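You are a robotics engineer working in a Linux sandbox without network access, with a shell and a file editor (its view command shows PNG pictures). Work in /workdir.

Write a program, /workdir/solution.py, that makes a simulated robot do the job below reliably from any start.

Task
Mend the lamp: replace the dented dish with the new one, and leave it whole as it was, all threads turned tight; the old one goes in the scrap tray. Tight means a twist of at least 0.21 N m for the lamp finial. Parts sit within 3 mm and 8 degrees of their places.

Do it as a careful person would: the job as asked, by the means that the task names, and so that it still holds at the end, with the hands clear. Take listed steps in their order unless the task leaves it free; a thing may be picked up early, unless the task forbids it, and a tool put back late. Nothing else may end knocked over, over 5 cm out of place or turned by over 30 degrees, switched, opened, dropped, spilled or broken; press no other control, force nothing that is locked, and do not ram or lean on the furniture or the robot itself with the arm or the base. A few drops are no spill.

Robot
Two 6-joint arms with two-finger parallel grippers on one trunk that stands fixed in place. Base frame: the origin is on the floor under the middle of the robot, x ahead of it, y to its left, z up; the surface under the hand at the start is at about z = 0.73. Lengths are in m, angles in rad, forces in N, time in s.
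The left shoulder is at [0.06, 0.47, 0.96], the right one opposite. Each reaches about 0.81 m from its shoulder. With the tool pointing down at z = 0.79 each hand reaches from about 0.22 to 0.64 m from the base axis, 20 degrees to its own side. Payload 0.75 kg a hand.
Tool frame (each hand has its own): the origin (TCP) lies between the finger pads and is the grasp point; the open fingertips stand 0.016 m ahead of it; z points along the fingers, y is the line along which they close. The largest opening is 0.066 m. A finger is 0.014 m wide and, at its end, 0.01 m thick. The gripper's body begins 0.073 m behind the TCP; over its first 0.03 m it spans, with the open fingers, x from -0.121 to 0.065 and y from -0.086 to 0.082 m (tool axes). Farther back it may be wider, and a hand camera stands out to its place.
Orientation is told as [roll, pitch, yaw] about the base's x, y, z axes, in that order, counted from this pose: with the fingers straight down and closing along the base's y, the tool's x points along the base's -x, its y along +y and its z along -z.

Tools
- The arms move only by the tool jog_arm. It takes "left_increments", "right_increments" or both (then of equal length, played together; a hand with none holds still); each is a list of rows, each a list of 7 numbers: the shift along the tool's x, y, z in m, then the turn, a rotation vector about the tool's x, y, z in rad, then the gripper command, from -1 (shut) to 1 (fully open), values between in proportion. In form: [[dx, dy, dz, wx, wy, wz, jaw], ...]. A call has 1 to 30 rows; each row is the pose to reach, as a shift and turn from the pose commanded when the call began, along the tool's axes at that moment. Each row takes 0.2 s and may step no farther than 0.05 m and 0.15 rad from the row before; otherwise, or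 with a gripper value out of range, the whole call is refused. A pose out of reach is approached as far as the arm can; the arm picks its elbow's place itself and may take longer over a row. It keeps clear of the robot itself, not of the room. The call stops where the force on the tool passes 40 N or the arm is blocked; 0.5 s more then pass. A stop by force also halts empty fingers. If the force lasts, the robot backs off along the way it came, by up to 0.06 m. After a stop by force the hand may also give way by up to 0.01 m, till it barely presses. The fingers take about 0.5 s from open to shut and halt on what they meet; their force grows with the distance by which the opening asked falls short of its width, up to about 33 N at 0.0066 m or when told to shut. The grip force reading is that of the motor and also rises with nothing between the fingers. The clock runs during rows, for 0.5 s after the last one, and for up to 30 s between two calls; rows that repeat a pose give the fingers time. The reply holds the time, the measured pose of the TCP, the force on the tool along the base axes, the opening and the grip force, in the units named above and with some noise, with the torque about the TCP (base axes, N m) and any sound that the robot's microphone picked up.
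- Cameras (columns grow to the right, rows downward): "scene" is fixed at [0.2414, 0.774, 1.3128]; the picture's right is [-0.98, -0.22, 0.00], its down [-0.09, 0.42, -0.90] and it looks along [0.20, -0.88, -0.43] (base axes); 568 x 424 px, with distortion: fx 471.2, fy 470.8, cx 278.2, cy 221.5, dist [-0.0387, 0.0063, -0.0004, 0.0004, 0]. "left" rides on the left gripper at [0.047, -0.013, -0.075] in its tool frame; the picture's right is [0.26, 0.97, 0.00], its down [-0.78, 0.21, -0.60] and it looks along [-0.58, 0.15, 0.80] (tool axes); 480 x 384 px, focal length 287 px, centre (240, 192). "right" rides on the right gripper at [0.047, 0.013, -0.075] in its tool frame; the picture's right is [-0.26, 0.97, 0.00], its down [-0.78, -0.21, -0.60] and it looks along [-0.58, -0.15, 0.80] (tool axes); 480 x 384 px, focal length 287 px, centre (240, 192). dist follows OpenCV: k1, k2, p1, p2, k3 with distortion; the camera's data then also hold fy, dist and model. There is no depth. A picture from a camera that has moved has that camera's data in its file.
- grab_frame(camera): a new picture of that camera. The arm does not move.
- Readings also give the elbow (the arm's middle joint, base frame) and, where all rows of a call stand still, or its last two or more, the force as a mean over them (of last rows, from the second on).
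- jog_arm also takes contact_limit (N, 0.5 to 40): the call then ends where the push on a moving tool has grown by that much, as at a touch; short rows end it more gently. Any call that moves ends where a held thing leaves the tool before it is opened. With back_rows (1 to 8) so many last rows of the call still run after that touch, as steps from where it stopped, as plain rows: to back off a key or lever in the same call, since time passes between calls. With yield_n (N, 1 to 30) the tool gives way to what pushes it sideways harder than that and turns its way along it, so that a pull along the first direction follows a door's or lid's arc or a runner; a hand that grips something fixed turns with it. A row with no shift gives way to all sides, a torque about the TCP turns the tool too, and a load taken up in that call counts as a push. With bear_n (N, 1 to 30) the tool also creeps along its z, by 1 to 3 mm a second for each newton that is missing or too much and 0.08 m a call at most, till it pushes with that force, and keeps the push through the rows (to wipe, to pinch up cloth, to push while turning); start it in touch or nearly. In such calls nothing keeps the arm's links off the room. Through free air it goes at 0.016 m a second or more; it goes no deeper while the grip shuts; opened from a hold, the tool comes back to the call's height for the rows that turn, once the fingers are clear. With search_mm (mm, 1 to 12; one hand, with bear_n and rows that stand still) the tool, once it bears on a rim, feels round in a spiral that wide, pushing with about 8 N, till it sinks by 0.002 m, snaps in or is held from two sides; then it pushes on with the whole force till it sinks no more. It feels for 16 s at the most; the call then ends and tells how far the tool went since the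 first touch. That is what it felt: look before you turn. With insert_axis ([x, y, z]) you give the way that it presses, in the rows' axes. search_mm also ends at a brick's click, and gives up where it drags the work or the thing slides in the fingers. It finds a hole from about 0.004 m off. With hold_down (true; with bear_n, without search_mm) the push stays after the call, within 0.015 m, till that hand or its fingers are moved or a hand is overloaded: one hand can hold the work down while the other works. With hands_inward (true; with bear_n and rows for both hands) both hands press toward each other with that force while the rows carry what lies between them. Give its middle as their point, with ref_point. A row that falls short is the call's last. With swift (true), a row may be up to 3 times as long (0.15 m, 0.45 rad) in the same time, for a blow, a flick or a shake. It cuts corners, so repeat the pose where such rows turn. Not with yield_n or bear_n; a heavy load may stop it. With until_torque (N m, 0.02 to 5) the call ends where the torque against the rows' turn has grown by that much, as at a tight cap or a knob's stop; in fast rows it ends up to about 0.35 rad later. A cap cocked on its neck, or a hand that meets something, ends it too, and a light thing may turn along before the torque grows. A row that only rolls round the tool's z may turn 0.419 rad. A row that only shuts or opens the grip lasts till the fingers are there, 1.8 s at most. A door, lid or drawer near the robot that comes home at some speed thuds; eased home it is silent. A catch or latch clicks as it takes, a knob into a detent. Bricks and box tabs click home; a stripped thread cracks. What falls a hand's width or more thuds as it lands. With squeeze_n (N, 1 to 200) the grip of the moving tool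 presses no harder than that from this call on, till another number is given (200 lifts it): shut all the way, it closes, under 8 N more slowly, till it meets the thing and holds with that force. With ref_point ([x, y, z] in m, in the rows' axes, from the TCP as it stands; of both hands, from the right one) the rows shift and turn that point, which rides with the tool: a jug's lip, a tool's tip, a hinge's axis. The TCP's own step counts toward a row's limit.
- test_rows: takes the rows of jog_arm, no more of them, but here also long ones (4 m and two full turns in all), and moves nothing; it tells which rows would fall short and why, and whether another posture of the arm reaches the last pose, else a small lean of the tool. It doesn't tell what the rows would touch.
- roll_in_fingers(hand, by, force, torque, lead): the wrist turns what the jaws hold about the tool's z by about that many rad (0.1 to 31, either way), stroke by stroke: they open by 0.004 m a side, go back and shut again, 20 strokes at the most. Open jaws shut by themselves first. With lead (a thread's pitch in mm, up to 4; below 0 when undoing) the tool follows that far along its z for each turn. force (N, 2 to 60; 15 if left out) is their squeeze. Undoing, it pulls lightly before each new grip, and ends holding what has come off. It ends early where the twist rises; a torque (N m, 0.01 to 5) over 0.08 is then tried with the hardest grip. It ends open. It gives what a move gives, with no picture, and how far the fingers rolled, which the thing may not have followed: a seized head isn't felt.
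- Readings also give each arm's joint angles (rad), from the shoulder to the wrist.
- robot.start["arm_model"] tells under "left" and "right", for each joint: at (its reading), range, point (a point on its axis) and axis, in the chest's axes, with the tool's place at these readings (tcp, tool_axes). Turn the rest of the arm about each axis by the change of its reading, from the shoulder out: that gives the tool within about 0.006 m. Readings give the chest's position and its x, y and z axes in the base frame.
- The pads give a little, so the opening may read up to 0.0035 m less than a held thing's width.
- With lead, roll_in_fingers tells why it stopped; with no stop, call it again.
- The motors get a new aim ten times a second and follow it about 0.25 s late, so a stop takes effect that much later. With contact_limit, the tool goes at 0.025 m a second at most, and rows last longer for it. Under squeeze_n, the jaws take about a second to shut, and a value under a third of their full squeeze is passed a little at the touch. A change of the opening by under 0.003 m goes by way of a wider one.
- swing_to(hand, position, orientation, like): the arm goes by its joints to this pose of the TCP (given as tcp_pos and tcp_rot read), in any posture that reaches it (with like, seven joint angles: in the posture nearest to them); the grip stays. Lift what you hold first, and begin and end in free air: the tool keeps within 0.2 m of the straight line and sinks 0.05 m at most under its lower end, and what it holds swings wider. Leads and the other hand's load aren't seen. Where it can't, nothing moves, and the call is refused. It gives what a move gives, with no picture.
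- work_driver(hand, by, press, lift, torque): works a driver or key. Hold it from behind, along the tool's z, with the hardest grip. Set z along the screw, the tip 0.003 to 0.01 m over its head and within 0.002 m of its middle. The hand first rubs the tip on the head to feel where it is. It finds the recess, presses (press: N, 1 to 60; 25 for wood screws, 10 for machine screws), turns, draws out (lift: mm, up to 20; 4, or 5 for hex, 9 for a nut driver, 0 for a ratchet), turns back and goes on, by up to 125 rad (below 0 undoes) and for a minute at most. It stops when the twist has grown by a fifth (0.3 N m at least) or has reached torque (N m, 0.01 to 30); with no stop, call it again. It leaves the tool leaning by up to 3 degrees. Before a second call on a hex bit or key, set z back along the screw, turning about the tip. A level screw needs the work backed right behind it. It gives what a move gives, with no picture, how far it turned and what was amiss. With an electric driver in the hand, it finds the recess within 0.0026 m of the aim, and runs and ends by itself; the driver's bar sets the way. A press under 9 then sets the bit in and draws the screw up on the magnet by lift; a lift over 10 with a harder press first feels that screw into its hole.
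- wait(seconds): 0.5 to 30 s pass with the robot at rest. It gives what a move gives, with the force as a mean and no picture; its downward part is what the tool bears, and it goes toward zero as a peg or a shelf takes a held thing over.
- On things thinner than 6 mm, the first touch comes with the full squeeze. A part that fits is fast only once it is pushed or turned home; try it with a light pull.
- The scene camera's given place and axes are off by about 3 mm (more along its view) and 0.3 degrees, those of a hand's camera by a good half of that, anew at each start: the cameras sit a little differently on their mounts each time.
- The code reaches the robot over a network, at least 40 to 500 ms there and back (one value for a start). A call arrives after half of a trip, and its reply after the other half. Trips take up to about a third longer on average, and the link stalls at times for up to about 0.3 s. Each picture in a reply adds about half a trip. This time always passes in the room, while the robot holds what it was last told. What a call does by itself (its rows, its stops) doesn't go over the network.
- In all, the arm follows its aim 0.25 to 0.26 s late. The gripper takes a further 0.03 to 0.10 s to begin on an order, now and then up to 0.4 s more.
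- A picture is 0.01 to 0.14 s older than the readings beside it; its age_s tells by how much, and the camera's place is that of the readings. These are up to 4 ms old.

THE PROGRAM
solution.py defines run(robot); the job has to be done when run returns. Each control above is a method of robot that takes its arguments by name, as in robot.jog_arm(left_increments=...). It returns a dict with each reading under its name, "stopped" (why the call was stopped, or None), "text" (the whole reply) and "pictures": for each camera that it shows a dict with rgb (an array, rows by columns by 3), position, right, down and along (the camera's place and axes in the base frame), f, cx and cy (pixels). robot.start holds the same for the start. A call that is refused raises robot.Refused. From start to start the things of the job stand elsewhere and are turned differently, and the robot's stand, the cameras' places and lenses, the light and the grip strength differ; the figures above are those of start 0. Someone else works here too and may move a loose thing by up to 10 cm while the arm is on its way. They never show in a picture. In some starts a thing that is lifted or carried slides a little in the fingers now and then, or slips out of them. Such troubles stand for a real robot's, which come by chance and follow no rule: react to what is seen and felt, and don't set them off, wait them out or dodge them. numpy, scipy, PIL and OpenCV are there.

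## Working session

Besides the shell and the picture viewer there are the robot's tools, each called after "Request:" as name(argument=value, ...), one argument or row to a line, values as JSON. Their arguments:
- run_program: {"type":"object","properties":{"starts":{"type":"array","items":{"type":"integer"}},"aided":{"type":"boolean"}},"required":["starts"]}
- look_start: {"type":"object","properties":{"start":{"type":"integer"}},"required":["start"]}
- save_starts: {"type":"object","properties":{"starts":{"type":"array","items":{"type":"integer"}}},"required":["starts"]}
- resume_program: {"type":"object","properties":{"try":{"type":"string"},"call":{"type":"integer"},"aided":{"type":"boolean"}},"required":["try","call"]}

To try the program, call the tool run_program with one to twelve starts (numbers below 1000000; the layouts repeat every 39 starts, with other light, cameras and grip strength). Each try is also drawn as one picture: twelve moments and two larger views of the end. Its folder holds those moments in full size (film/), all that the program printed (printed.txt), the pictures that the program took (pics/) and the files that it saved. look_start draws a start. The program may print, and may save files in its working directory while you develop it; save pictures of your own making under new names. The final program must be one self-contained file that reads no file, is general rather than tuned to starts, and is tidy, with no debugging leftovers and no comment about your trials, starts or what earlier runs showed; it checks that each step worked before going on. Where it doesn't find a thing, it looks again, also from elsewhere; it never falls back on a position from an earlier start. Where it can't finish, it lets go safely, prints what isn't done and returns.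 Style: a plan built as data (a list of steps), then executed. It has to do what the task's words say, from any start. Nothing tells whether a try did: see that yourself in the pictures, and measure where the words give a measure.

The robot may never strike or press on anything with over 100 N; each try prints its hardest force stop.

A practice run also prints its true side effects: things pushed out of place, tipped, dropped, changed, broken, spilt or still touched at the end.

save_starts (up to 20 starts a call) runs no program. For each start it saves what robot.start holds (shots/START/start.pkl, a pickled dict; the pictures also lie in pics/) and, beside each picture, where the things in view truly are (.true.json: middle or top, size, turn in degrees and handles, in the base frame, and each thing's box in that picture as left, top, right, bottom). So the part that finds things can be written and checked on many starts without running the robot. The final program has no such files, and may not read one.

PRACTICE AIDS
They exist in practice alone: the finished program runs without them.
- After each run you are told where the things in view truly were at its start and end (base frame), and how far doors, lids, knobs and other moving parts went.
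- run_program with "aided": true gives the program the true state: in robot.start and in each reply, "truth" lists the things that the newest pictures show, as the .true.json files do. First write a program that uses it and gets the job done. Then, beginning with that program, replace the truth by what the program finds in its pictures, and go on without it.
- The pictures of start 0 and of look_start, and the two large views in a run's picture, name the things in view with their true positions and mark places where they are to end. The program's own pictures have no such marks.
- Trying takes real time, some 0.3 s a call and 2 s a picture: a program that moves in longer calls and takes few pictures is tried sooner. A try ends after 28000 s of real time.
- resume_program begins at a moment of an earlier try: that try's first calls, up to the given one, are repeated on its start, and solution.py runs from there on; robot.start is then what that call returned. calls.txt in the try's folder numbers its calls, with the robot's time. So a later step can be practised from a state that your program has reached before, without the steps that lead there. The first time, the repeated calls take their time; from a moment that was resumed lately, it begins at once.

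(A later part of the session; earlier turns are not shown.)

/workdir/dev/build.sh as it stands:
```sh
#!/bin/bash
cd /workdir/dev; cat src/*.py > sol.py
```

```bash
cd /workdir; cat dev/src/d_arm.py
```

```text
# ---------------------------------------------------------------- moving an arm
# Joints: heading, rise of the upper arm, bend of the elbow, forearm roll, wrist pitch, hand roll.

LOWEST = np.array([-2.2, 0.19, 0.1, -2.2, 0.28, -2.95])
HIGHEST = np.array([2.2, 2.6, 2.6, 2.2, 2.12, 2.95])
PLAY = np.array([2, 14, 6, 5, 5, 4]) / 1000     # a joint trails its aim by this much
SAG = np.array([0, 12, 0, 0, 0, 0]) / 1000      # and hangs below it by this much
FINGERS_DOWN = np.diag([-1.0, 1.0, -1.0])


def euler(axes, angles):
    return Rotation.from_euler(axes, angles).as_matrix()


class Arm:
    """One arm. Its poses are those of the true hand, as far as its camera has shown them."""

    def __init__(self, robot, side):
        self.robot, self.side, self.reply = robot, side, robot.start
        model = robot.start['arm_model'][side]
        shoulder, elbow, wrist = np.array(model['point'])[[1, 3, 5]]
        self.shoulder = shoulder + robot.start['chest position']
        self.upper, self.fore, self.hand = norm(elbow - shoulder), norm(wrist - elbow), norm(model['tcp'] - wrist)
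        self.true_turn = np.eye(3)      # from the hand's axes as read to its true axes
        self.lag = np.zeros(6)
        self.jaw = 1.0
        self.load = self.load_pose = None
        shot = robot.start['pictures'][side]
        axes = Rotation.from_matrix(np.transpose([shot['right'], shot['down'], shot['along']])).as_matrix()
        self.mount = self.tool.inv @ Pose(shot['position'], axes)

    def read(self, name):
        return np.array(self.reply[f'{self.side}_{name}'])

    @property
    def tool(self):
        return Pose(self.read('tcp_pos'), self.true_turn @ euler('xyz', self.read('tcp_rot')) @ FINGERS_DOWN)

    @property
    def q(self):
        return self.solve(self.tool)[0]

    def heading_to(self, point):
        return bearing(point - self.shoulder)

    def solve(self, pose):
        """The joints for a pose, and how far the arm could still stretch there."""
        R = self.true_turn.T @ pose.R
        wrist = pose.p - self.hand * R[:, 2] - self.shoulder
        a, b, c = self.upper, self.fore, norm(wrist)
        bend = np.arccos(np.clip((c * c - a * a - b * b) / (2 * a * b), -1, 1))
        rise = np.arctan2(wrist[2], norm(wrist[:2])) + np.arctan2(b * np.sin(bend), a + b * np.cos(bend))
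        M = euler('ZY', [bearing(wrist), np.pi / 2 - rise + bend]).T @ R
        q = [bearing(wrist), rise, bend, bearing(M[:, 2]), np.arccos(np.clip(M[2, 2], -1, 1)), bearing(M[2] * [-1, 1, 0])]
        return np.array(q), a + b - c

    def reaches(self, pose, spare=0.005):
        q, stretch = self.solve(pose)
        return stretch >= spare and (q > LOWEST).all() and (q < HIGHEST).all()

    def links(self, q):
        """Elbow, wrist, TCP and hand axes (as read) for rows of joints."""
        heading, rise, bend = np.atleast_2d(q).T[:3]
        upper = euler('ZY', np.c_[heading, np.pi / 2 - rise])
        fore = euler('ZY', np.c_[heading, np.pi / 2 - rise + bend])
        R = fore @ euler('ZYZ', np.atleast_2d(q)[:, 3:])
        elbow = self.shoulder + self.upper * upper[..., 2]
        wrist = elbow + self.fore * fore[..., 2]
        return elbow, wrist, wrist + self.hand * R[..., 2], R

    def within_reach(self, pose):
        """The pose, with the fingers tipped outward as far as it takes to reach it."""
        sideways = rot(self.heading_to(pose.p) * UP)[:, 1]
        for tip in np.arange(0, 1.0, 0.03):
            tipped = pose.turned(rot(-tip * sideways), pose.p)
            if self.solve(tipped)[1] >= 0.008:
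                break
        return tipped

    def boxes(self):
        """Boxes in the tool frame (lowest and highest corner) that hold the hand and its load."""
        half = self.read('width') / 2
        boxes = [[[-0.014, -half - 0.016, -0.02], [0.014, half + 0.016, 0.016]],
                 [[-0.03, -half - 0.03, -0.073], [0.03, half + 0.03, -0.02]],
                 [[-0.121, -0.088, -0.14], [0.067, 0.088, -0.073]],
                 [[-0.05, -0.05, -0.24], [0.05, 0.05, -0.14]]]
        return np.array(boxes)

    def body(self):
        """Points on this arm, for the other one to keep away from."""
        elbow, wrist, _, _ = self.links(self.q)
        corners = [np.where([k & 1, k & 2, k & 4], high, low) for low, high in self.boxes() for k in range(8)]
        return np.vstack([np.linspace(self.shoulder, elbow[0], 7), np.linspace(elbow[0], wrist[0], 7), self.tool(corners)])

    def gaps(self, q, obstacles):
        """For rows of joints, the least distance to the obstacles (rows of point and radius)."""
        elbow, wrist, tcp, R = self.links(q)
        R = self.true_turn @ R
        points, radius = obstacles[:, :3], obstacles[:, 3]
        local = (points - tcp[:, None]) @ R
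        gaps = [norm(np.maximum(np.maximum(low - local, local - high), 0)) for low, high in self.boxes()]
        axis, offset = unit(wrist - elbow)[:, None], points - elbow[:, None]
        gaps.append(norm(offset - axis * np.clip((offset * axis).sum(2), 0, self.fore)[..., None]) - 0.04)
        if self.load:
            local = self.load_pose.inv(local)
            girth = max(norm(shape.cloud[:, :2]).max() for shape in SHAPES[self.load])
            half = PARTS[self.load].height / 2
            gaps.append(np.hypot(np.maximum(norm(local[..., :2]) - girth, 0),
                                 np.maximum(np.abs(local[..., 2] - half) - half, 0)))
        body = np.array([[x, y, -0.073] for x in (-0.121, 0.067) for y in (-0.088, 0.088)])
        lowest = (tcp[:, 2:] + R[:, 2] @ body.T).min(1)
        return np.minimum((np.min(gaps, 0) - radius).min(1), lowest - BOARD)

    def jog(self, rows, **options):
        rows = [[*map(float, row), self.jaw] for row in rows]
        self.reply = self.robot.jog_arm(**{self.side + '_increments': rows}, **options)
        stopped = self.reply['stopped']
        if stopped and 'left the tool' in stopped:
            raise Dropped(f'the {self.load} slipped out of the fingers')
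        return stopped

    def follow(self, path, pace=1.0, **options):
        """Goes through rows of joints, aiming beyond each by the joints' play. Returns why it stopped."""
        fine = [self.q]
        for q in path:
            _, _, tcp, R = self.links(np.linspace(fine[-1], q, 9))
            shift = norm(np.diff(tcp, axis=0)).max() / 0.03
            turn = norm(rotvec(R[1:] @ R[:-1].transpose(0, 2, 1))).max() / 0.095
            fine += list(np.linspace(fine[-1], q, int(8 * max(shift, turn) / pace) + 2)[1:])
        for first in range(1, len(fine), 30):
            last = self.q
            aims = [last + self.lag + SAG]
            for q in fine[first:first + 30]:
                self.lag = np.where(np.abs(q - last) > 0.0008, np.sign(q - last) * PLAY, self.lag)
                aims.append(q + self.lag + SAG)
                last = q
            _, _, tcp, R = self.links(aims)
            stopped = self.jog(np.c_[(tcp[1:] - tcp[0]) @ R[0], rotvec(R[0].T @ R[1:])], **options)
            if stopped and not options:
                raise Trouble(f'the {self.side} arm was stopped: {stopped}')
            if stopped:
                return stopped
        return None

    def move(self, goal, pace=0.6):
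        """Moves the TCP on a straight line."""
        start = self.tool
        count = int(norm(goal.p - start.p) / (0.025 * pace)) + 1
        path = [self.solve(self.within_reach(start.toward(goal, (k + 1) / count)))[0] for k in range(count)]
        if np.abs(np.diff([self.q, *path], axis=0)).max() > 2:
            raise Trouble(f'the {self.side} wrist cannot turn that way')
        self.follow(path, pace)

    def settle(self, goal, within=0.0008):
        """Moves there, and again until the hand has really arrived."""
        for _ in range(4):
            if norm(goal.p - self.tool.p) < within and norm(rotvec(goal.R @ self.tool.R.T)) < 0.012:
                break
            self.move(goal)

    def travel(self, goal, obstacles):
        """Goes to a pose by the shortest way that keeps clear of the obstacles."""
        ends = self.q, self.solve(goal)[0]
        if not self.reaches(goal, 0.002):
            raise Trouble(f'the {self.side} hand cannot reach {goal.p.round(3)}')

        def raised(pose, height, pull):
            inward = -rot(self.heading_to(pose.p) * UP)[:, 0]
            via = self.within_reach(pose + max(height - pose.p[2], 0) * UP + pull * inward)
            return np.clip(self.solve(via)[0], LOWEST, HIGHEST)

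        def cost(route):
            legs = list(zip(route, route[1:]))
            path = np.vstack([np.linspace(a, b, int(np.abs(b - a)[:5].max() / 0.03 + abs(b - a)[5] / 0.15) + 2)
                              for a, b in legs])
            gaps = self.gaps(path, obstacles)
            _, _, tcp, _ = self.links(path)
            steps = norm(np.diff(tcp, axis=0)) + 0.03 * np.abs(np.diff(path[:, 5]))
            blocked = gaps.min() < min(0.012, gaps[0] - 0.003, gaps[-1] - 0.003)
            return 100 * blocked + steps @ (1 + (np.maximum(0.05 - gaps[1:], 0) / 0.01) ** 2), gaps.min()

        least, gap = cost(ends)
        route = ends
        if gap < 0.04:
            for height in (0.0, 0.9, 0.97, 1.04, 1.1):
                for pull in (0.0, 0.08, 0.18):
                    one, two = raised(self.tool, height, pull), raised(goal, height, pull)
                    for vias in ([one], [two], [one, two]):
                        price = cost([ends[0], *vias, ends[1]])[0]
                        if price < least:
                            least, route = price, [ends[0], *vias, ends[1]]
        if least >= 100:
            raise Trouble(f'the {self.side} hand has no free way to {goal.p.round(3)}')
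        self.follow(route[1:])

    def choose(self, poses, obstacles):
        """Of these poses the one with most room and least strain, as (cost, pose); None if none will do."""
        poses = [pose for pose in poses if self.reaches(pose, 0.01)]
        if not poses:
            return None
        q = np.array([self.solve(pose)[0] for pose in poses])
        gaps = self.gaps(q, obstacles)
        costs = 60 * np.maximum(0.045 - gaps, 0) + 0.3 * np.abs(q[:, 3]) + 0.08 * np.abs(q[:, 5])
        costs += 2 * np.maximum(0.5 - q[:, 4], 0) + 100 * (gaps < 0.012) + 2 * (np.abs(q[:, 5]) > 2.7)
        return (costs.min(), poses[costs.argmin()]) if costs.min() < 100 else None

    def open(self, width=OPEN):
        self.jaw = 2 * width / OPEN - 1
        self.jog([np.zeros(6)])

    def shut(self, force):
        self.jaw = -1.0
        self.jog([np.zeros(6)], squeeze_n=force)
        return float(self.read('width'))

    def press_down(self, force, rows=3, **options):
        """Lowers the hand until it bears on something with this force."""
        down = -(self.true_turn.T @ self.tool.R)[2]
        return self.jog(np.zeros((rows, 6)), bear_n=force, insert_axis=down.tolist(), **options)

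    def twist(self, readings=1):
        """The torque with which the hand turns about its own z."""
        total = 0.0
        for k in range(readings):
            if k:
                self.reply = self.robot.wait(seconds=0.5)
            total -= self.read('wrist_torque') @ self.tool.z
        return total / readings

    def picture(self, fingers_covered=True):
        picture = Picture(self.robot.grab_frame(camera=self.side)['pictures'][self.side], self.tool, self.mount)
        if fingers_covered:
            picture.cover_fingers(self.read('width'))
        return picture
```

```bash
cd /workdir; cat dev/src/e_job.py; cat dev/harness.py; cat solution.py
```

```text
# ---------------------------------------------------------------- the job

CELL = 0.005
GRID = np.stack(np.meshgrid(np.arange(0.1, 0.85, CELL), np.arange(-0.7, 0.6, CELL), [0.0], indexing='ij'), -1)[:, :, 0]
# Hand poses for an overview (x, y to the arm's own side, z, outward lean), and for waiting.
OVERVIEWS = [(0.25, 0.17, 1.17, -0.12), (0.35, 0.17, 1.17, 0.12), (0.3, 0.34, 1.15, 0.0), (0.43, 0.14, 1.1, 0.2)]
REST = (0.27, 0.42, 1.12, 0.0)
# Radius and height of the patch that a standing thing makes on the red board.
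PATCH = {'lamp': (0.057, 0.005), 'tray': (0.08, 0.02), 'new dish': (0.052, 0.022), 'dented dish': (0.052, 0.022),
         'short stem': (0.018, 0.02), 'collar': (0.021, 0.015), 'finial': (0.017, 0.02)}
SURE = 0.45           # share of its outline that a fit has to find
CARRY, FIRM = 16, 60  # squeeze, N
THREAD = 6.0 * TURN   # from tight to free
TIGHT = 0.29          # twist to aim for, N m: the 0.21 asked, and the wrist's friction


def hand_pose(p, heading, lean):
    """Fingers down, leaning toward the heading, and closing across it."""
    return Pose(p, euler('ZY', [heading, np.pi - lean]))


def disc(radius):
    size = 2 * round(radius / CELL) + 1
    return cv2.getStructuringElement(cv2.MORPH_ELLIPSE, (size, size)).astype(np.float32)


class Job:
    def __init__(self, robot):
        self.left, self.right = self.arms = Arm(robot, 'left'), Arm(robot, 'right')
        self.stack = ['foot', 'long stem', 'dented dish', 'short stem', 'collar', 'finial']
        self.at = {}                                  # the lamp, the tray and the loose parts
        self.bare = np.zeros(GRID.shape[:2], bool)    # where the board was seen
        self.undone = 0.0                             # how far the finial is unscrewed
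        self.spouts = None                            # which way the dented dish pointed

    # ------------------------------------------------------------ what is where

    def model(self, name):
        if name != 'lamp':
            return [(shape, 0.0) for shape in SHAPES[name]]
        return [(shape, self.level(part)) for part in self.stack for shape in SHAPES[part]]

    def level(self, part):
        return PARTS[part].seat + (part == 'finial') * np.clip(self.undone, 0, THREAD) / TURN * PITCH

    def period(self, name):
        """The turn after which a thing looks the same again; 0 for a round one."""
        shapes = [type(shape) for shape, _ in self.model(name)]
        return SPOUTS if Bowl in shapes else TURN / 4 if Tray in shapes else 0.0

    def obstacles(self, arm, ignore=None):
        other = self.right if arm is self.left else self.left
        clouds = [np.pad(other.body(), ((0, 0), (0, 1)), constant_values=0.045)]
        solids = [pose(cloud_of(self.model(name))) for name, pose in self.at.items() if name != ignore]
        if self.bare.any():
            far_edge = GRID[self.bare][:, 0].max()
            solids.append(np.array([[far_edge + 0.01 + 0.5 * z, y, BOARD + z]
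                                    for y in np.arange(-0.6, 0.5, 0.05) for z in np.arange(0, 0.3, 0.04)]))
        return np.vstack(clouds + [np.pad(points, ((0, 0), (0, 1))) for points in solids])

    def fit(self, picture, name, guess, shift, aim, any_yaw=False):
        """Fits a standing thing near the guess."""
        period = self.period(name)
        yaws = np.arange(6) * period / 6 if any_yaw and period else [0.0]
        spread = uncertainty(guess, picture.tool.p, shift, spin=0.08 if period else 0.002, aim=aim)
        priors = [upright(guess.p, guess.yaw + yaw) for yaw in yaws]
        return picture.search(self.model(name), priors, spread, 4000 if len(priors) == 1 else 1500)

    def accept(self, arm, picture, name, fit):
        """Takes a fit as true. The thing stands upright, so what lean it seems to have is the hand's."""
        level = turn_onto(fit.pose.z, UP)
        arm.true_turn = level @ arm.true_turn
        picture.tool, picture.camera = (pose.turned(level, picture.tool.p) for pose in (picture.tool, picture.camera))
        self.at[name] = fit.pose.turned(level, picture.tool.p)

    def look(self, arm, name, shift=0.008, aim=0.025, picture=None, any_yaw=False):
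        """Looks for a thing near its known place, and notes where it is."""
        picture = picture or arm.picture()
        fit = self.fit(picture, name, self.at[name], [shift, shift, min(shift, 0.005)], aim, any_yaw)
        if fit.score < SURE or fit.count < 40:
            return False
        self.accept(arm, picture, name, fit)
        return True

    def top_view(self, picture, height):
        """The picture laid on a level plane: where it shows red, and where it shows anything."""
        uv = picture.project(GRID + height * UP)
        return sample(picture.red, uv), picture.shows(uv).astype(np.float32)

    def spot(self, arm, picture, name):
        """Searches a whole picture for a thing that stands on the board."""
        radius, height = PATCH[name]
        red, seen = self.top_view(picture, BOARD + height)

        def share(image, inner, outer):
            total = [cv2.filter2D(x, -1, disc(outer)) - (inner > 0) * cv2.filter2D(x, -1, disc(inner))
                     for x in (image * seen, seen)]
            return total[0] / (total[1] + 0.1 * disc(outer).sum())

        merit = share(1 - red, 0, 0.85 * radius) * share(red, 1.15 * radius, 1.15 * radius + 0.02)
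        fits = []
        for _ in range(3):
            place = GRID.reshape(-1, 3)[merit.argmax()]
            if merit.max() < 0.2:
                break
            merit[norm(GRID - place) < radius] = 0
            guess = upright(place + BOARD * UP)
            fits.append(self.fit(picture, name, guess, [0.008, 0.008, 0.006], 0.035, any_yaw=True))
        fit = max(fits, key=lambda fit: (fit.score - 0.25) * fit.count, default=None)
        if fit is None or fit.score < SURE + 0.05 or fit.count < 50:
            return False
        self.accept(arm, picture, name, fit)
        return True

    def go_to(self, arm, view):
        x, y, z, lean = view
        side = np.sign(arm.shoulder[1])
        arm.travel(arm.within_reach(hand_pose([x, side * y, z], 0.0, lean)), self.obstacles(arm))

    def calibrate(self, arm, picture):
        """Finds the camera's true place on the hand from the fingers in its picture."""
        spread = np.diag([0.002] * 3 + [0.002] * 3) ** 2
        fit = picture.search([(Fingers(), 0.0)], [picture.tool], spread)
        if fit.score > SURE:
            arm.mount = fit.pose.inv @ picture.camera
            picture.camera = picture.tool @ arm.mount

    # ------------------------------------------------------------ steps

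    def survey(self):
        """Finds the lamp, the new dish, the tray and the free parts of the board."""
        wanted = ('lamp', 'tray', 'new dish')
        for arm in self.arms:
            arm.move(arm.tool + max(1.1 - arm.tool.p[2], 0.005) * UP)
        for arm in sorted(self.arms, key=lambda arm: abs(arm.tool.p[1])):
            if abs(arm.tool.p[1]) < 0.17:
                self.go_to(arm, OVERVIEWS[0])
        for number, view in enumerate(OVERVIEWS):
            for arm in self.arms:
                self.go_to(arm, view)
                picture = arm.picture(fingers_covered=False)
                self.calibrate(arm, picture)
                picture.cover_fingers(OPEN)
                if [name for name in wanted if self.spot(arm, picture, name)]:
                    red, seen = self.top_view(picture, BOARD)
                    self.bare |= cv2.morphologyEx(np.uint8(red * seen > 0.6), cv2.MORPH_OPEN, np.uint8(disc(0.01))) > 0
            if number and all(name in self.at for name in wanted):
                return
        raise Trouble('not found: ' + ', '.join(name for name in wanted if name not in self.at))


"""dev only: logs replies, pictures and fits"""
import sys,os,pickle,time,traceback; sys.path.insert(0,'/workdir/dev')
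import numpy as np,cv2
np.set_printoptions(precision=1,suppress=True,linewidth=200)
LOG=[];T={};S={'n':0,'t':0,'pic':0}
def say(*a): print('%3d %5.0f'%(S['n'],S['t']),*a,flush=True)
class Spy:
    def __init__(s,robot): s._r=robot;s.start=robot.start;s.Refused=robot.Refused;s.note(robot.start)
    def note(s,r):
        S['t']=r.get('time_s',S['t'])
        for t in r.get('truth',[]):
            if 'centre' in t:
                o=T.get(t['name'])
                if o and t['name'] in('lamp foot','scrap tray') and np.linalg.norm(np.subtract(o['centre'],t['centre']))>.01: say('TRUTH MOVED',t['name'],o['centre'],t['centre'])
                T[t['name']]=t
    def __getattr__(s,k):
        f=getattr(s._r,k)
        def g(**kw):
            r=f(**kw);S['n']+=1;s.note(r)
            LOG.append((S['n'],k,kw,{a:b for a,b in r.items() if a!='pictures'}))
            if k=='grab_frame': S['pic']=S['n']
            if r.get('stopped'): say('STOP',r['stopped'][:110])
            ex=[l for l in r['text'].split('\n') if not l.startswith(('left_','right_','chest','time_s','left joints','right joints','taken','stopped','truth'))]
            if ex and k!='grab_frame': say('TEXT',str(ex)[:200])
            return r
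        return g
FITS=[]
def draw(P,model,pose,txt=''):
    im=P.rgb[:,:,::-1].copy();im[P.free==0]=im[P.free==0]//2+np.array([50,0,0],'u1')
    F=P.outline(model,pose,4.0)
    if len(F):
        _,uv,_=P.lines(F,pose)
        for u in uv[np.abs(uv).max(1)<1000]: cv2.circle(im,tuple(np.round(u*8).astype(int)),4,(0,255,0),-1,cv2.LINE_AA,3)
    cv2.putText(im,txt,(3,378),0,.5,(0,255,255),1);return im
def install(sol):
    os.makedirs('fits',exist_ok=True)
    orig=sol.Picture.search
    def label(model):
        return '+'.join(next((n for n,v in sol.SHAPES.items() if any(x is sh for x in v)),'fingers')[:6] for sh,_ in model if not isinstance(sh,sol.Bowl)).replace(' ','')
    def search(P,model,priors,spread,*a,**k):
        t=time.time();fit=orig(P,model,priors,spread,*a,**k);lab=label(model)
        desc=[(next(((n,i) for n,v in sol.SHAPES.items() for i,x in enumerate(v) if x is sh),None),lv) for sh,lv in model]
        FITS.append(dict(pic=S['pic'],model=desc,tool=(P.tool.p,P.tool.R),camera=(P.camera.p,P.camera.R),priors=[(p.p,p.R) for p in priors],spread=spread,fit=(fit.pose.p,fit.pose.R,fit.score,fit.count),free=cv2.imencode('.png',P.free)[1],truth=dict(T)))
        if fit.score>.3: cv2.imwrite('fits/%03d_%03d_%s.jpg'%(S['pic'],len(FITS),lab),draw(P,model,fit.pose,'%d %s %.2f %d'%(S['pic'],lab,fit.score,fit.count)))
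        if fit.score>.4 or len(priors)==1: say('  fit',lab,'%.2f'%fit.score,fit.count,'d',(fit.pose.p-priors[0].p)*1000,np.degrees(sol.rotvec(fit.pose.R@priors[0].R.T)),'%.1fs'%(time.time()-t))
        return fit
    sol.Picture.search=search
    acc=sol.Job.accept
    N={'lamp':('lamp foot',.1015),'tray':('scrap tray',.012),'new dish':('dish',.02),'dented dish':('dented dish',.02),'short stem':('short stem',.018),'collar':('lotus collar',.009),'finial':('lamp finial',.026)}
    def accept(job,arm,picture,name,fit):
        acc(job,arm,picture,name,fit);t=T.get(N[name][0])
        say(' seen',arm.side[0],name,(job.at[name].p*1000).round(1),'err',(job.at[name].p+[0,0,N[name][1]]-t['centre'])*1000 if t else None,'E',np.degrees(sol.rotvec(arm.true_turn)))
    sol.Job.accept=accept
def finish(job=None):
    pickle.dump((LOG,FITS),open('log.pkl','wb'))
    if job is not None: cv2.imwrite('bare.png',job.bare[::-1,::-1].astype('u1')*255)
import sys; sys.path.insert(0,'/workdir/dev')
import harness as H, sol
from sol import *
def run(robot):
    H.install(sol); robot=H.Spy(robot); job=Job(robot)
    try:
        job.survey()
        for a in job.arms: H.say('mount',a.mount.p*1000)
        L=job.at['lamp'].p
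        for a,o in(job.arms,job.arms[::-1]):
            job.go_to(o,REST); h=a.heading_to(L)
            for dh,lean,back in((0,0,.065),(1.5,0,.065),(-2.5,0,.065),(0,.5,.09),(0,.9,.09),(.5,.9,.12),(0,.9,.22)):
                g=hand_pose(job.at['lamp'].p+(.216 if lean==0 else .18)*UP,h+dh,lean);g=g+(-back*g.z)
                if dh==0: g=a.within_reach(g)
                if not a.reaches(g): continue
                H.say('view',a.side,dh,lean,back)
                a.travel(g,job.obstacles(a)); e=a.tool.p-g.p; a.settle(g);H.say('arrived',e*1000,(a.tool.p-g.p)*1000)
                job.look(a,'lamp',.01,.035,any_yaw=False)
            n='tray' if a is job.left else 'new dish'
            c=a.choose([a.within_reach(hand_pose(job.at[n].p+.11*UP,a.heading_to(job.at[n].p)+d,0)) for d in np.arange(-2.5,2.6,.5)],job.obstacles(a))
            a.travel(c[1],job.obstacles(a)); job.look(a,n,.012,.035)
    except Exception: H.traceback.print_exc(file=sys.stdout)
    H.finish(job)
```

```bash
cd /workdir; bash dev/build.sh; python -c "
import sys; sys.path.insert(0,'dev')
import sol"
```

```text
(no output)
```

Request:
run_program(
  starts=[0,4,5],
  aided=true,
)

```text
start 0: the program ran to its end; ended at 155 s after 80 calls; force stops 0; side effects: none; picture: runs/015_start0/film.png
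truly, at the start (base frame, m): lamp foot middle [0.403, -0.126, 0.847], turned -45.0 degrees; long stem middle [0.403, -0.126, 0.818], turned -45.0 degrees; dish middle [0.57, -0.162, 0.765], turned -94.0 degrees; short stem middle [0.403, -0.126, 0.905], turned -45.0 degrees; lotus collar middle [0.403, -0.126, 0.932], turned -45.0 degrees; lamp finial middle [0.403, -0.126, 0.967], turned -45.0 degrees; dented dish middle [0.403, -0.126, 0.867], turned -45.0 degrees; scrap tray top [0.512, 0.16, 0.749], turned -90.0 degrees; red work board middle [0.499, -0.115, 0.737], turned -90.0 degrees; scrap tray middle [0.512, 0.16, 0.757], turned -90.0 degrees
truly, at the end (base frame, m): lamp foot middle [0.403, -0.126, 0.847], turned -45.0 degrees; long stem middle [0.403, -0.126, 0.818], turned -45.0 degrees; dish middle [0.57, -0.162, 0.765], turned -94.0 degrees; short stem middle [0.403, -0.126, 0.905], turned -45.0 degrees; lotus collar middle [0.403, -0.126, 0.932], turned -45.0 degrees; lamp finial middle [0.403, -0.126, 0.967], turned -45.0 degrees; dented dish middle [0.403, -0.126, 0.867], turned -45.0 degrees; scrap tray top [0.512, 0.16, 0.749], turned -90.0 degrees; red work board middle [0.499, -0.115, 0.737], turned -90.0 degrees
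.2 -0.1  0.6]
 34    67   fit foot+foot+longs+dented+short+collar+finial 0.49 400 d [-2.7 -9.6  0.9] [-1.   0.4  2. ] 0.4s
 34    67  seen l lamp [ 391.3 -140.   748.3] err [-11.7 -14.    2.8] E [0.2 2.  0.1]
 34    67 view left 0 0.9 0.22
 39    75 arrived [-0.1  1.9  3. ] [0.9 1.6 0.2]
 40    75   fit foot+foot+longs+dented+short+collar+finial 0.55 254 d [2.4 9.3 1.3] [ 0.6 -0.4 -2.1] 0.5s
 40    75  seen l lamp [ 391.4 -133.8  750.3] err [-11.6  -7.8   4.8] E [-0.3  2.4  0. ]
 42    79   fit tray 0.87 147 d [-24.7   6.5   0.4] [ 0.4 -0.8 -3.3] 0.3s
 42    79  seen l tray [493.7 158.6 744.4] err [-18.3  -1.4  -0.6] E [-0.7  3.2  0. ]
 43    85 view right 0 0 0.065
 47    93 arrived [  3.1  -0.4 -10. ] [-0.5  0.3  0.3]
 48    93   fit foot+foot+longs+dented+short+collar+finial 0.55 437 d [18.3  3.5 -5.4] [-1.1 -0.8  4.8] 0.3s
 48    93  seen r lamp [ 405.3 -125.1  744.8] err [ 2.3  0.9 -0.7] E [2.8 2.3 0. ]
 48    93 view right 1.5 0 0.065
 53   104 arrived [ 0.6  1.8 -0.6] [0.2 0.9 0.1]
 54   104   fit foot+foot+longs+dented+short+collar+finial 0.58 399 d [-0.1  0.   0.4] [-0.   0.3  1.5] 0.3s
 54   104  seen r lamp [ 406.9 -125.   745.2] err [ 3.9  1.  -0.3] E [2.9 1.9 0. ]
 54   104 view right -2.5 0 0.065
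 60   121 arrived [1.8 0.2 0.9] [0.4 1.  0.1]
 61   121   fit foot+foot+longs+dented+short+collar+finial 0.56 404 d [-1.3 -0.5  0.4] [-0.7  0.5 -0.3] 0.3s
 61   121  seen r lamp [ 408.2 -122.3  745.5] err [5.2 3.7 0. ] E [3.5 1.4 0.1]
 61   121 view right 0 0.5 0.09
 67   136 arrived [ 0.1  0.9 -2.2] [-0.7 -0.6 -1.1]
 68   136   fit foot+foot+longs+dented+short+collar+finial 0.51 514 d [-0.3  2.3 -0.1] [ 0.8 -1.4  1. ] 0.5s
 68   136  seen r lamp [ 401.8 -123.5  744.3] err [-1.2  2.5 -1.2] E [2.7 2.8 0. ]
 68   136 view right 0.5 0.9 0.12
 73   146 arrived [ 0.8  0.7 -0.8] [-0.1 -1.1 -4.3]
 74   146   fit foot+foot+longs+dented+short+collar+finial 0.54 373 d [-12.   -0.4  -7.9] [-0.3  0.8  0.2] 0.5s
 74   146  seen r lamp [ 393.3 -122.6  737. ] err [-9.7  3.4 -8.5] E [3. 2. 0.]
 74   146 view right 0 0.9 0.22
 79   154 arrived [-0.7  0.6  4.3] [-0.1 -1.   4.7]
 80   154   fit foot+foot+longs+dented+short+collar+finial 0.55 281 d [11.6  3.1  9.6] [ 0.3 -1.4 -1.9] 0.3s
 80   154  seen r lamp [ 397.4 -120.9  743. ] err [-5.6  5.1 -2.5] E [ 2.7  3.3 -0. ]
Traceback (most recent call last):
  File "solution.py", line 21, in run
    a.travel(c[1],job.obstacles(a)); job.look(a,n,.012,.035)
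             ~^^^
TypeError: 'NoneType' object is not subscriptable

start 4: the program ran to its end; ended at 128 s after 76 calls; force stops 0; side effects: none; picture: runs/015_start4/film.png
truly, at the start (base frame, m): lamp foot middle [0.334, -0.052, 0.847], turned -77.0 degrees; long stem middle [0.334, -0.052, 0.818], turned -77.0 degrees; dish middle [0.329, -0.289, 0.765], turned -11.0 degrees; short stem middle [0.334, -0.052, 0.905], turned -77.0 degrees; lotus collar middle [0.334, -0.052, 0.932], turned -77.0 degrees; lamp finial middle [0.334, -0.052, 0.967], turned -77.0 degrees; dented dish middle [0.334, -0.052, 0.867], turned -77.0 degrees; scrap tray top [0.462, 0.273, 0.749], turned -90.0 degrees; red work board middle [0.444, -0.002, 0.737], turned -90.0 degrees; scrap tray middle [0.462, 0.273, 0.757], turned -90.0 degrees
truly, at the end (base frame, m): lamp foot middle [0.334, -0.052, 0.847], turned -77.0 degrees; long stem middle [0.334, -0.052, 0.818], turned -77.0 degrees; dish middle [0.329, -0.289, 0.765], turned -11.0 degrees; short stem middle [0.334, -0.052, 0.905], turned -77.0 degrees; lotus collar middle [0.334, -0.052, 0.932], turned -77.0 degrees; lamp finial middle [0.334, -0.052, 0.967], turned -77.0 degrees; dented dish middle [0.334, -0.052, 0.867], turned -77.0 degrees; scrap tray top [0.462, 0.273, 0.749], turned -90.0 degrees; red work board middle [0.444, -0.002, 0.737], turned -90.0 degrees; scrap tray middle [0.462, 0.273, 0.757], turned -90.0 degrees
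8    51 arrived [ 0.1 -0.7  1.6] [ 0.2 -0.5  0.2]
 29    51   fit foot+foot+longs+dented+short+collar+finial 0.55 305 d [-25.1   0.1  -9.9] [1.3 2.6 0.1] 0.6s
 29    51  seen l lamp [312.5 -68.1 747.5] err [-21.5 -16.1   2. ] E [ 1.1 -0.7  0. ]
 29    51 view left 0 0.9 0.22
 34    57 arrived [0.6 1.4 3.2] [-1.9 -0.2  2.9]
 35    57   fit foot+foot+longs+dented+short+collar+finial 0.60 309 d [25.3  0.4 18.7] [-1.6 -3.  -0. ] 0.6s
 35    57  seen l lamp [321.8 -59.  756.9] err [-12.2  -7.   11.4] E [ 2.8  2.3 -0. ]
 37    61   fit tray 0.89 147 d [-31.9  36.5  -2.8] [ 1.  -0.9 -0.8] 0.3s
 37    61  seen l tray [444.9 268.7 747.5] err [-17.1  -4.3   2.5] E [ 1.8  3.2 -0. ]
 38    66 view right 0 0 0.065
 43    74 arrived [ 0.7  0.7 -9.9] [ 1.9 -0.3 -1. ]
 44    74   fit foot+foot+longs+dented+short+collar+finial 0.60 398 d [ 12.8   9.2 -12.3] [ 0.8 -0.6  1.3] 0.3s
 44    74  seen r lamp [331.7 -53.6 744.3] err [-2.3 -1.6 -1.2] E [-0.1 -0.5  0. ]
 44    74 view right 1.5 0 0.065
 49    83 arrived [-0.3 -1.1  1.4] [0.1 2.5 1.4]
 50    83   fit foot+foot+longs+dented+short+collar+finial 0.57 401 d [ 0.1  0.  -0.2] [-0.2  0.4  1.3] 0.4s
 50    83  seen r lamp [333.8 -52.8 744.1] err [-0.2 -0.8 -1.4] E [ 0.1 -0.9  0. ]
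 50    83 view right -2.5 0 0.065
 54    97 arrived [ 5.2 -1.7 -0.2] [ 0.1  0.5 -0.2]
 55    97   fit foot+foot+longs+dented+short+collar+finial 0.57 408 d [-1.3  0.9  0.6] [-0.1  0.1 -0.7] 0.5s
 55    97  seen r lamp [332.8 -51.3 744.7] err [-1.2  0.7 -0.8] E [ 0.2 -0.9 -0. ]
 55    97 view right 0 0.5 0.09
 61   110 arrived [ 0.6  0.9 -1.2] [ 0.7 -0.1  3.3]
 62   110   fit foot+foot+longs+dented+short+collar+finial 0.59 477 d [ 4.8 -3.5 -1.4] [-0.4 -1.1 -0.7] 0.5s
 62   110  seen r lamp [332.8 -52.7 743.1] err [-1.2 -0.7 -2.4] E [ 0.6  0.1 -0. ]
 62   110 view right 0.5 0.9 0.12
 67   118 arrived [ 0.9  1.2 -2.9] [ 0.5  0.7 -1.3]
 68   118   fit foot+foot+longs+dented+short+collar+finial 0.60 422 d [5.6 2.1 4.5] [ 0.5 -0.9  0.6] 0.4s
 68   118  seen r lamp [334.5 -52.9 746.6] err [ 0.5 -0.9  1.1] E [ 0.1  1.  -0. ]
 68   118 view right 0 0.9 0.22
 73   124 arrived [-0.9 -1.3  3.8] [-0.3 -1.9  4.5]
 74   124   fit foot+foot+longs+dented+short+collar+finial 0.66 194 d [-4.3 -4.1 -6.1] [-0.9  0.2  0. ] 0.5s
 74   124  seen r lamp [331.4 -52.1 743.1] err [-2.6 -0.1 -2.4] E [ 1.   0.8 -0. ]
 76   128   fit dented 0.83 226 d [-6.6 -7.2 -1.1] [ 1.   1.  -0.5] 0.2s
 76   128  seen r new dish [ 328.7 -289.8  745.5] err [-0.3 -0.8  0.5] E [-0.1 -0.2 -0. ]

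start 5: the program ran to its end; ended at 152 s after 85 calls; force stops 0; side effects: none; picture: runs/015_start5/film.png
truly, at the start (base frame, m): lamp foot middle [0.332, -0.145, 0.847], turned -130.0 degrees; long stem middle [0.332, -0.145, 0.818], turned -130.0 degrees; dish middle [0.431, -0.344, 0.765], turned -108.0 degrees; short stem middle [0.332, -0.145, 0.905], turned -130.0 degrees; lotus collar middle [0.332, -0.145, 0.932], turned -130.0 degrees; lamp finial middle [0.332, -0.145, 0.967], turned -130.0 degrees; dented dish middle [0.332, -0.145, 0.867], turned -130.0 degrees; scrap tray top [0.406, 0.085, 0.749], turned -89.0 degrees; scrap tray middle [0.406, 0.085, 0.757], turned -89.0 degrees; red work board middle [0.395, -0.19, 0.737], turned -89.0 degrees; leaflet middle [0.707, -0.17, 0.863], turned -88.0 degrees
truly, at the end (base frame, m): lamp foot middle [0.332, -0.145, 0.847], turned -130.0 degrees; long stem middle [0.332, -0.145, 0.818], turned -130.0 degrees; dish middle [0.431, -0.344, 0.765], turned -108.0 degrees; short stem middle [0.332, -0.145, 0.905], turned -130.0 degrees; lotus collar middle [0.332, -0.145, 0.932], turned -130.0 degrees; lamp finial middle [0.332, -0.145, 0.967], turned -130.0 degrees; dented dish middle [0.332, -0.145, 0.867], turned -130.0 degrees; scrap tray top [0.406, 0.085, 0.749], turned -89.0 degrees; red work board middle [0.395, -0.19, 0.737], turned -89.0 degrees; leaflet middle [0.707, -0.17, 0.863], turned -88.0 degrees; scrap tray middle [0.406, 0.085, 0.757], turned -89.0 degrees
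ollar+finial 0.45 449 d [-2.   0.8 -0.3] [ 0.1  0.8 -1.4] 0.7s
 30    58 view left 0.5 0.9 0.12
 35    65 arrived [-0.9 -1.3  1.1] [-0.9 -1.9  0.4]
 36    65   fit foot+foot+longs+dented+short+collar+finial 0.41 412 d [ 0.6 -0.7  0.2] [-0.4  0.4  0.2] 0.4s
 36    65 view left 0 0.9 0.22
 41    72 arrived [0.  1.1 3.5] [-0.8  1.  -1.1]
 42    72   fit foot+foot+longs+dented+short+collar+finial 0.55 268 d [-0.3  0.7  0.1] [-0.2  0.5 -1.7] 0.4s
 42    72  seen l lamp [ 336.2 -140.4  743.7] err [ 4.2  4.6 -1.8] E [-0.1 -1.4 -0. ]
 44    76   fit tray 0.87 145 d [-11.2  12.5   1.6] [-0.8 -1.6 -0.6] 0.3s
 44    76  seen l tray [403.9  88.9 744.9] err [-2.1  3.9 -0.1] E [ 0.7  0.2 -0. ]
 45    81 view right 0 0 0.065
 50    89 arrived [-1.2  0.9 -6.1] [0.3 1.6 1.7]
 51    89   fit foot+foot+longs+dented+short+collar+finial 0.60 376 d [-1.  -6.4 -0.7] [ 0.2 -0.3  1.3] 0.4s
 51    89  seen r lamp [ 333.9 -147.9  743. ] err [ 1.9 -2.9 -2.5] E [ 1.3  1.3 -0. ]
 51    89 view right 1.5 0 0.065
 56    99 arrived [-1.2  0.8  1.5] [-0.8 -0.4 -0.3]
 57    99   fit foot+foot+longs+dented+short+collar+finial 0.55 410 d [-0.3  2.3  2.2] [ 0.3  0.4 -0.7] 0.5s
 57    99  seen r lamp [ 335.4 -147.   745.2] err [ 3.4 -2.  -0.3] E [ 1.   0.9 -0. ]
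 57    99 view right -2.5 0 0.065
 63   116 arrived [ 0.5 -0.4  3.6] [-0.3 -0.4 -1.7]
 64   116   fit foot+foot+longs+dented+short+collar+finial 0.57 401 d [-2.3 -0.7 -1.1] [-0.3  0.2  0.9] 0.4s
 64   116  seen r lamp [ 334.2 -146.2  744. ] err [ 2.2 -1.2 -1.5] E [1.3 0.7 0. ]
 64   116 view right 0 0.5 0.09
 70   130 arrived [ 2.8  2.  -3.1] [-0.   0.4 -3.4]
 71   130   fit foot+foot+longs+dented+short+collar+finial 0.56 496 d [-0.6 -3.8 -2.3] [-0.7 -0.3  0.3] 0.8s
 71   130  seen r lamp [ 332.2 -146.9  741.9] err [ 0.2 -1.9 -3.6] E [2. 1. 0.]
 71   130 view right 0.5 0.9 0.12
 76   139 arrived [0.5 0.8 0.3] [ 0.9  0.2 -2.9]
 77   139   fit foot+foot+longs+dented+short+collar+finial 0.52 412 d [-4.9  1.4 -0.3] [0.2 0.3 1.5] 0.6s
 77   139  seen r lamp [ 328.4 -146.2  741.4] err [-3.6 -1.2 -4.1] E [1.9 0.7 0. ]
 77   139 view right 0 0.9 0.22
 82   147 arrived [-0.8 -0.5  3.5] [-0.8 -1.2  5.1]
 83   147   fit foot+foot+longs+dented+short+collar+finial 0.58 230 d [ 6.4 -0.7  0.6] [-0.5 -0.5 -1.5] 0.4s
 83   147  seen r lamp [ 332.  -143.9  742.3] err [ 0.   1.1 -3.2] E [2.4 1.2 0. ]
 85   151   fit dented 0.82 247 d [-1.1 -1.3  0.1] [1.2 1.2 0.8] 0.2s
 85   151  seen r new dish [ 431.  -346.1  745.5] err [ 0.  -2.1  0.5] E [1.3 0.  0. ]
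```

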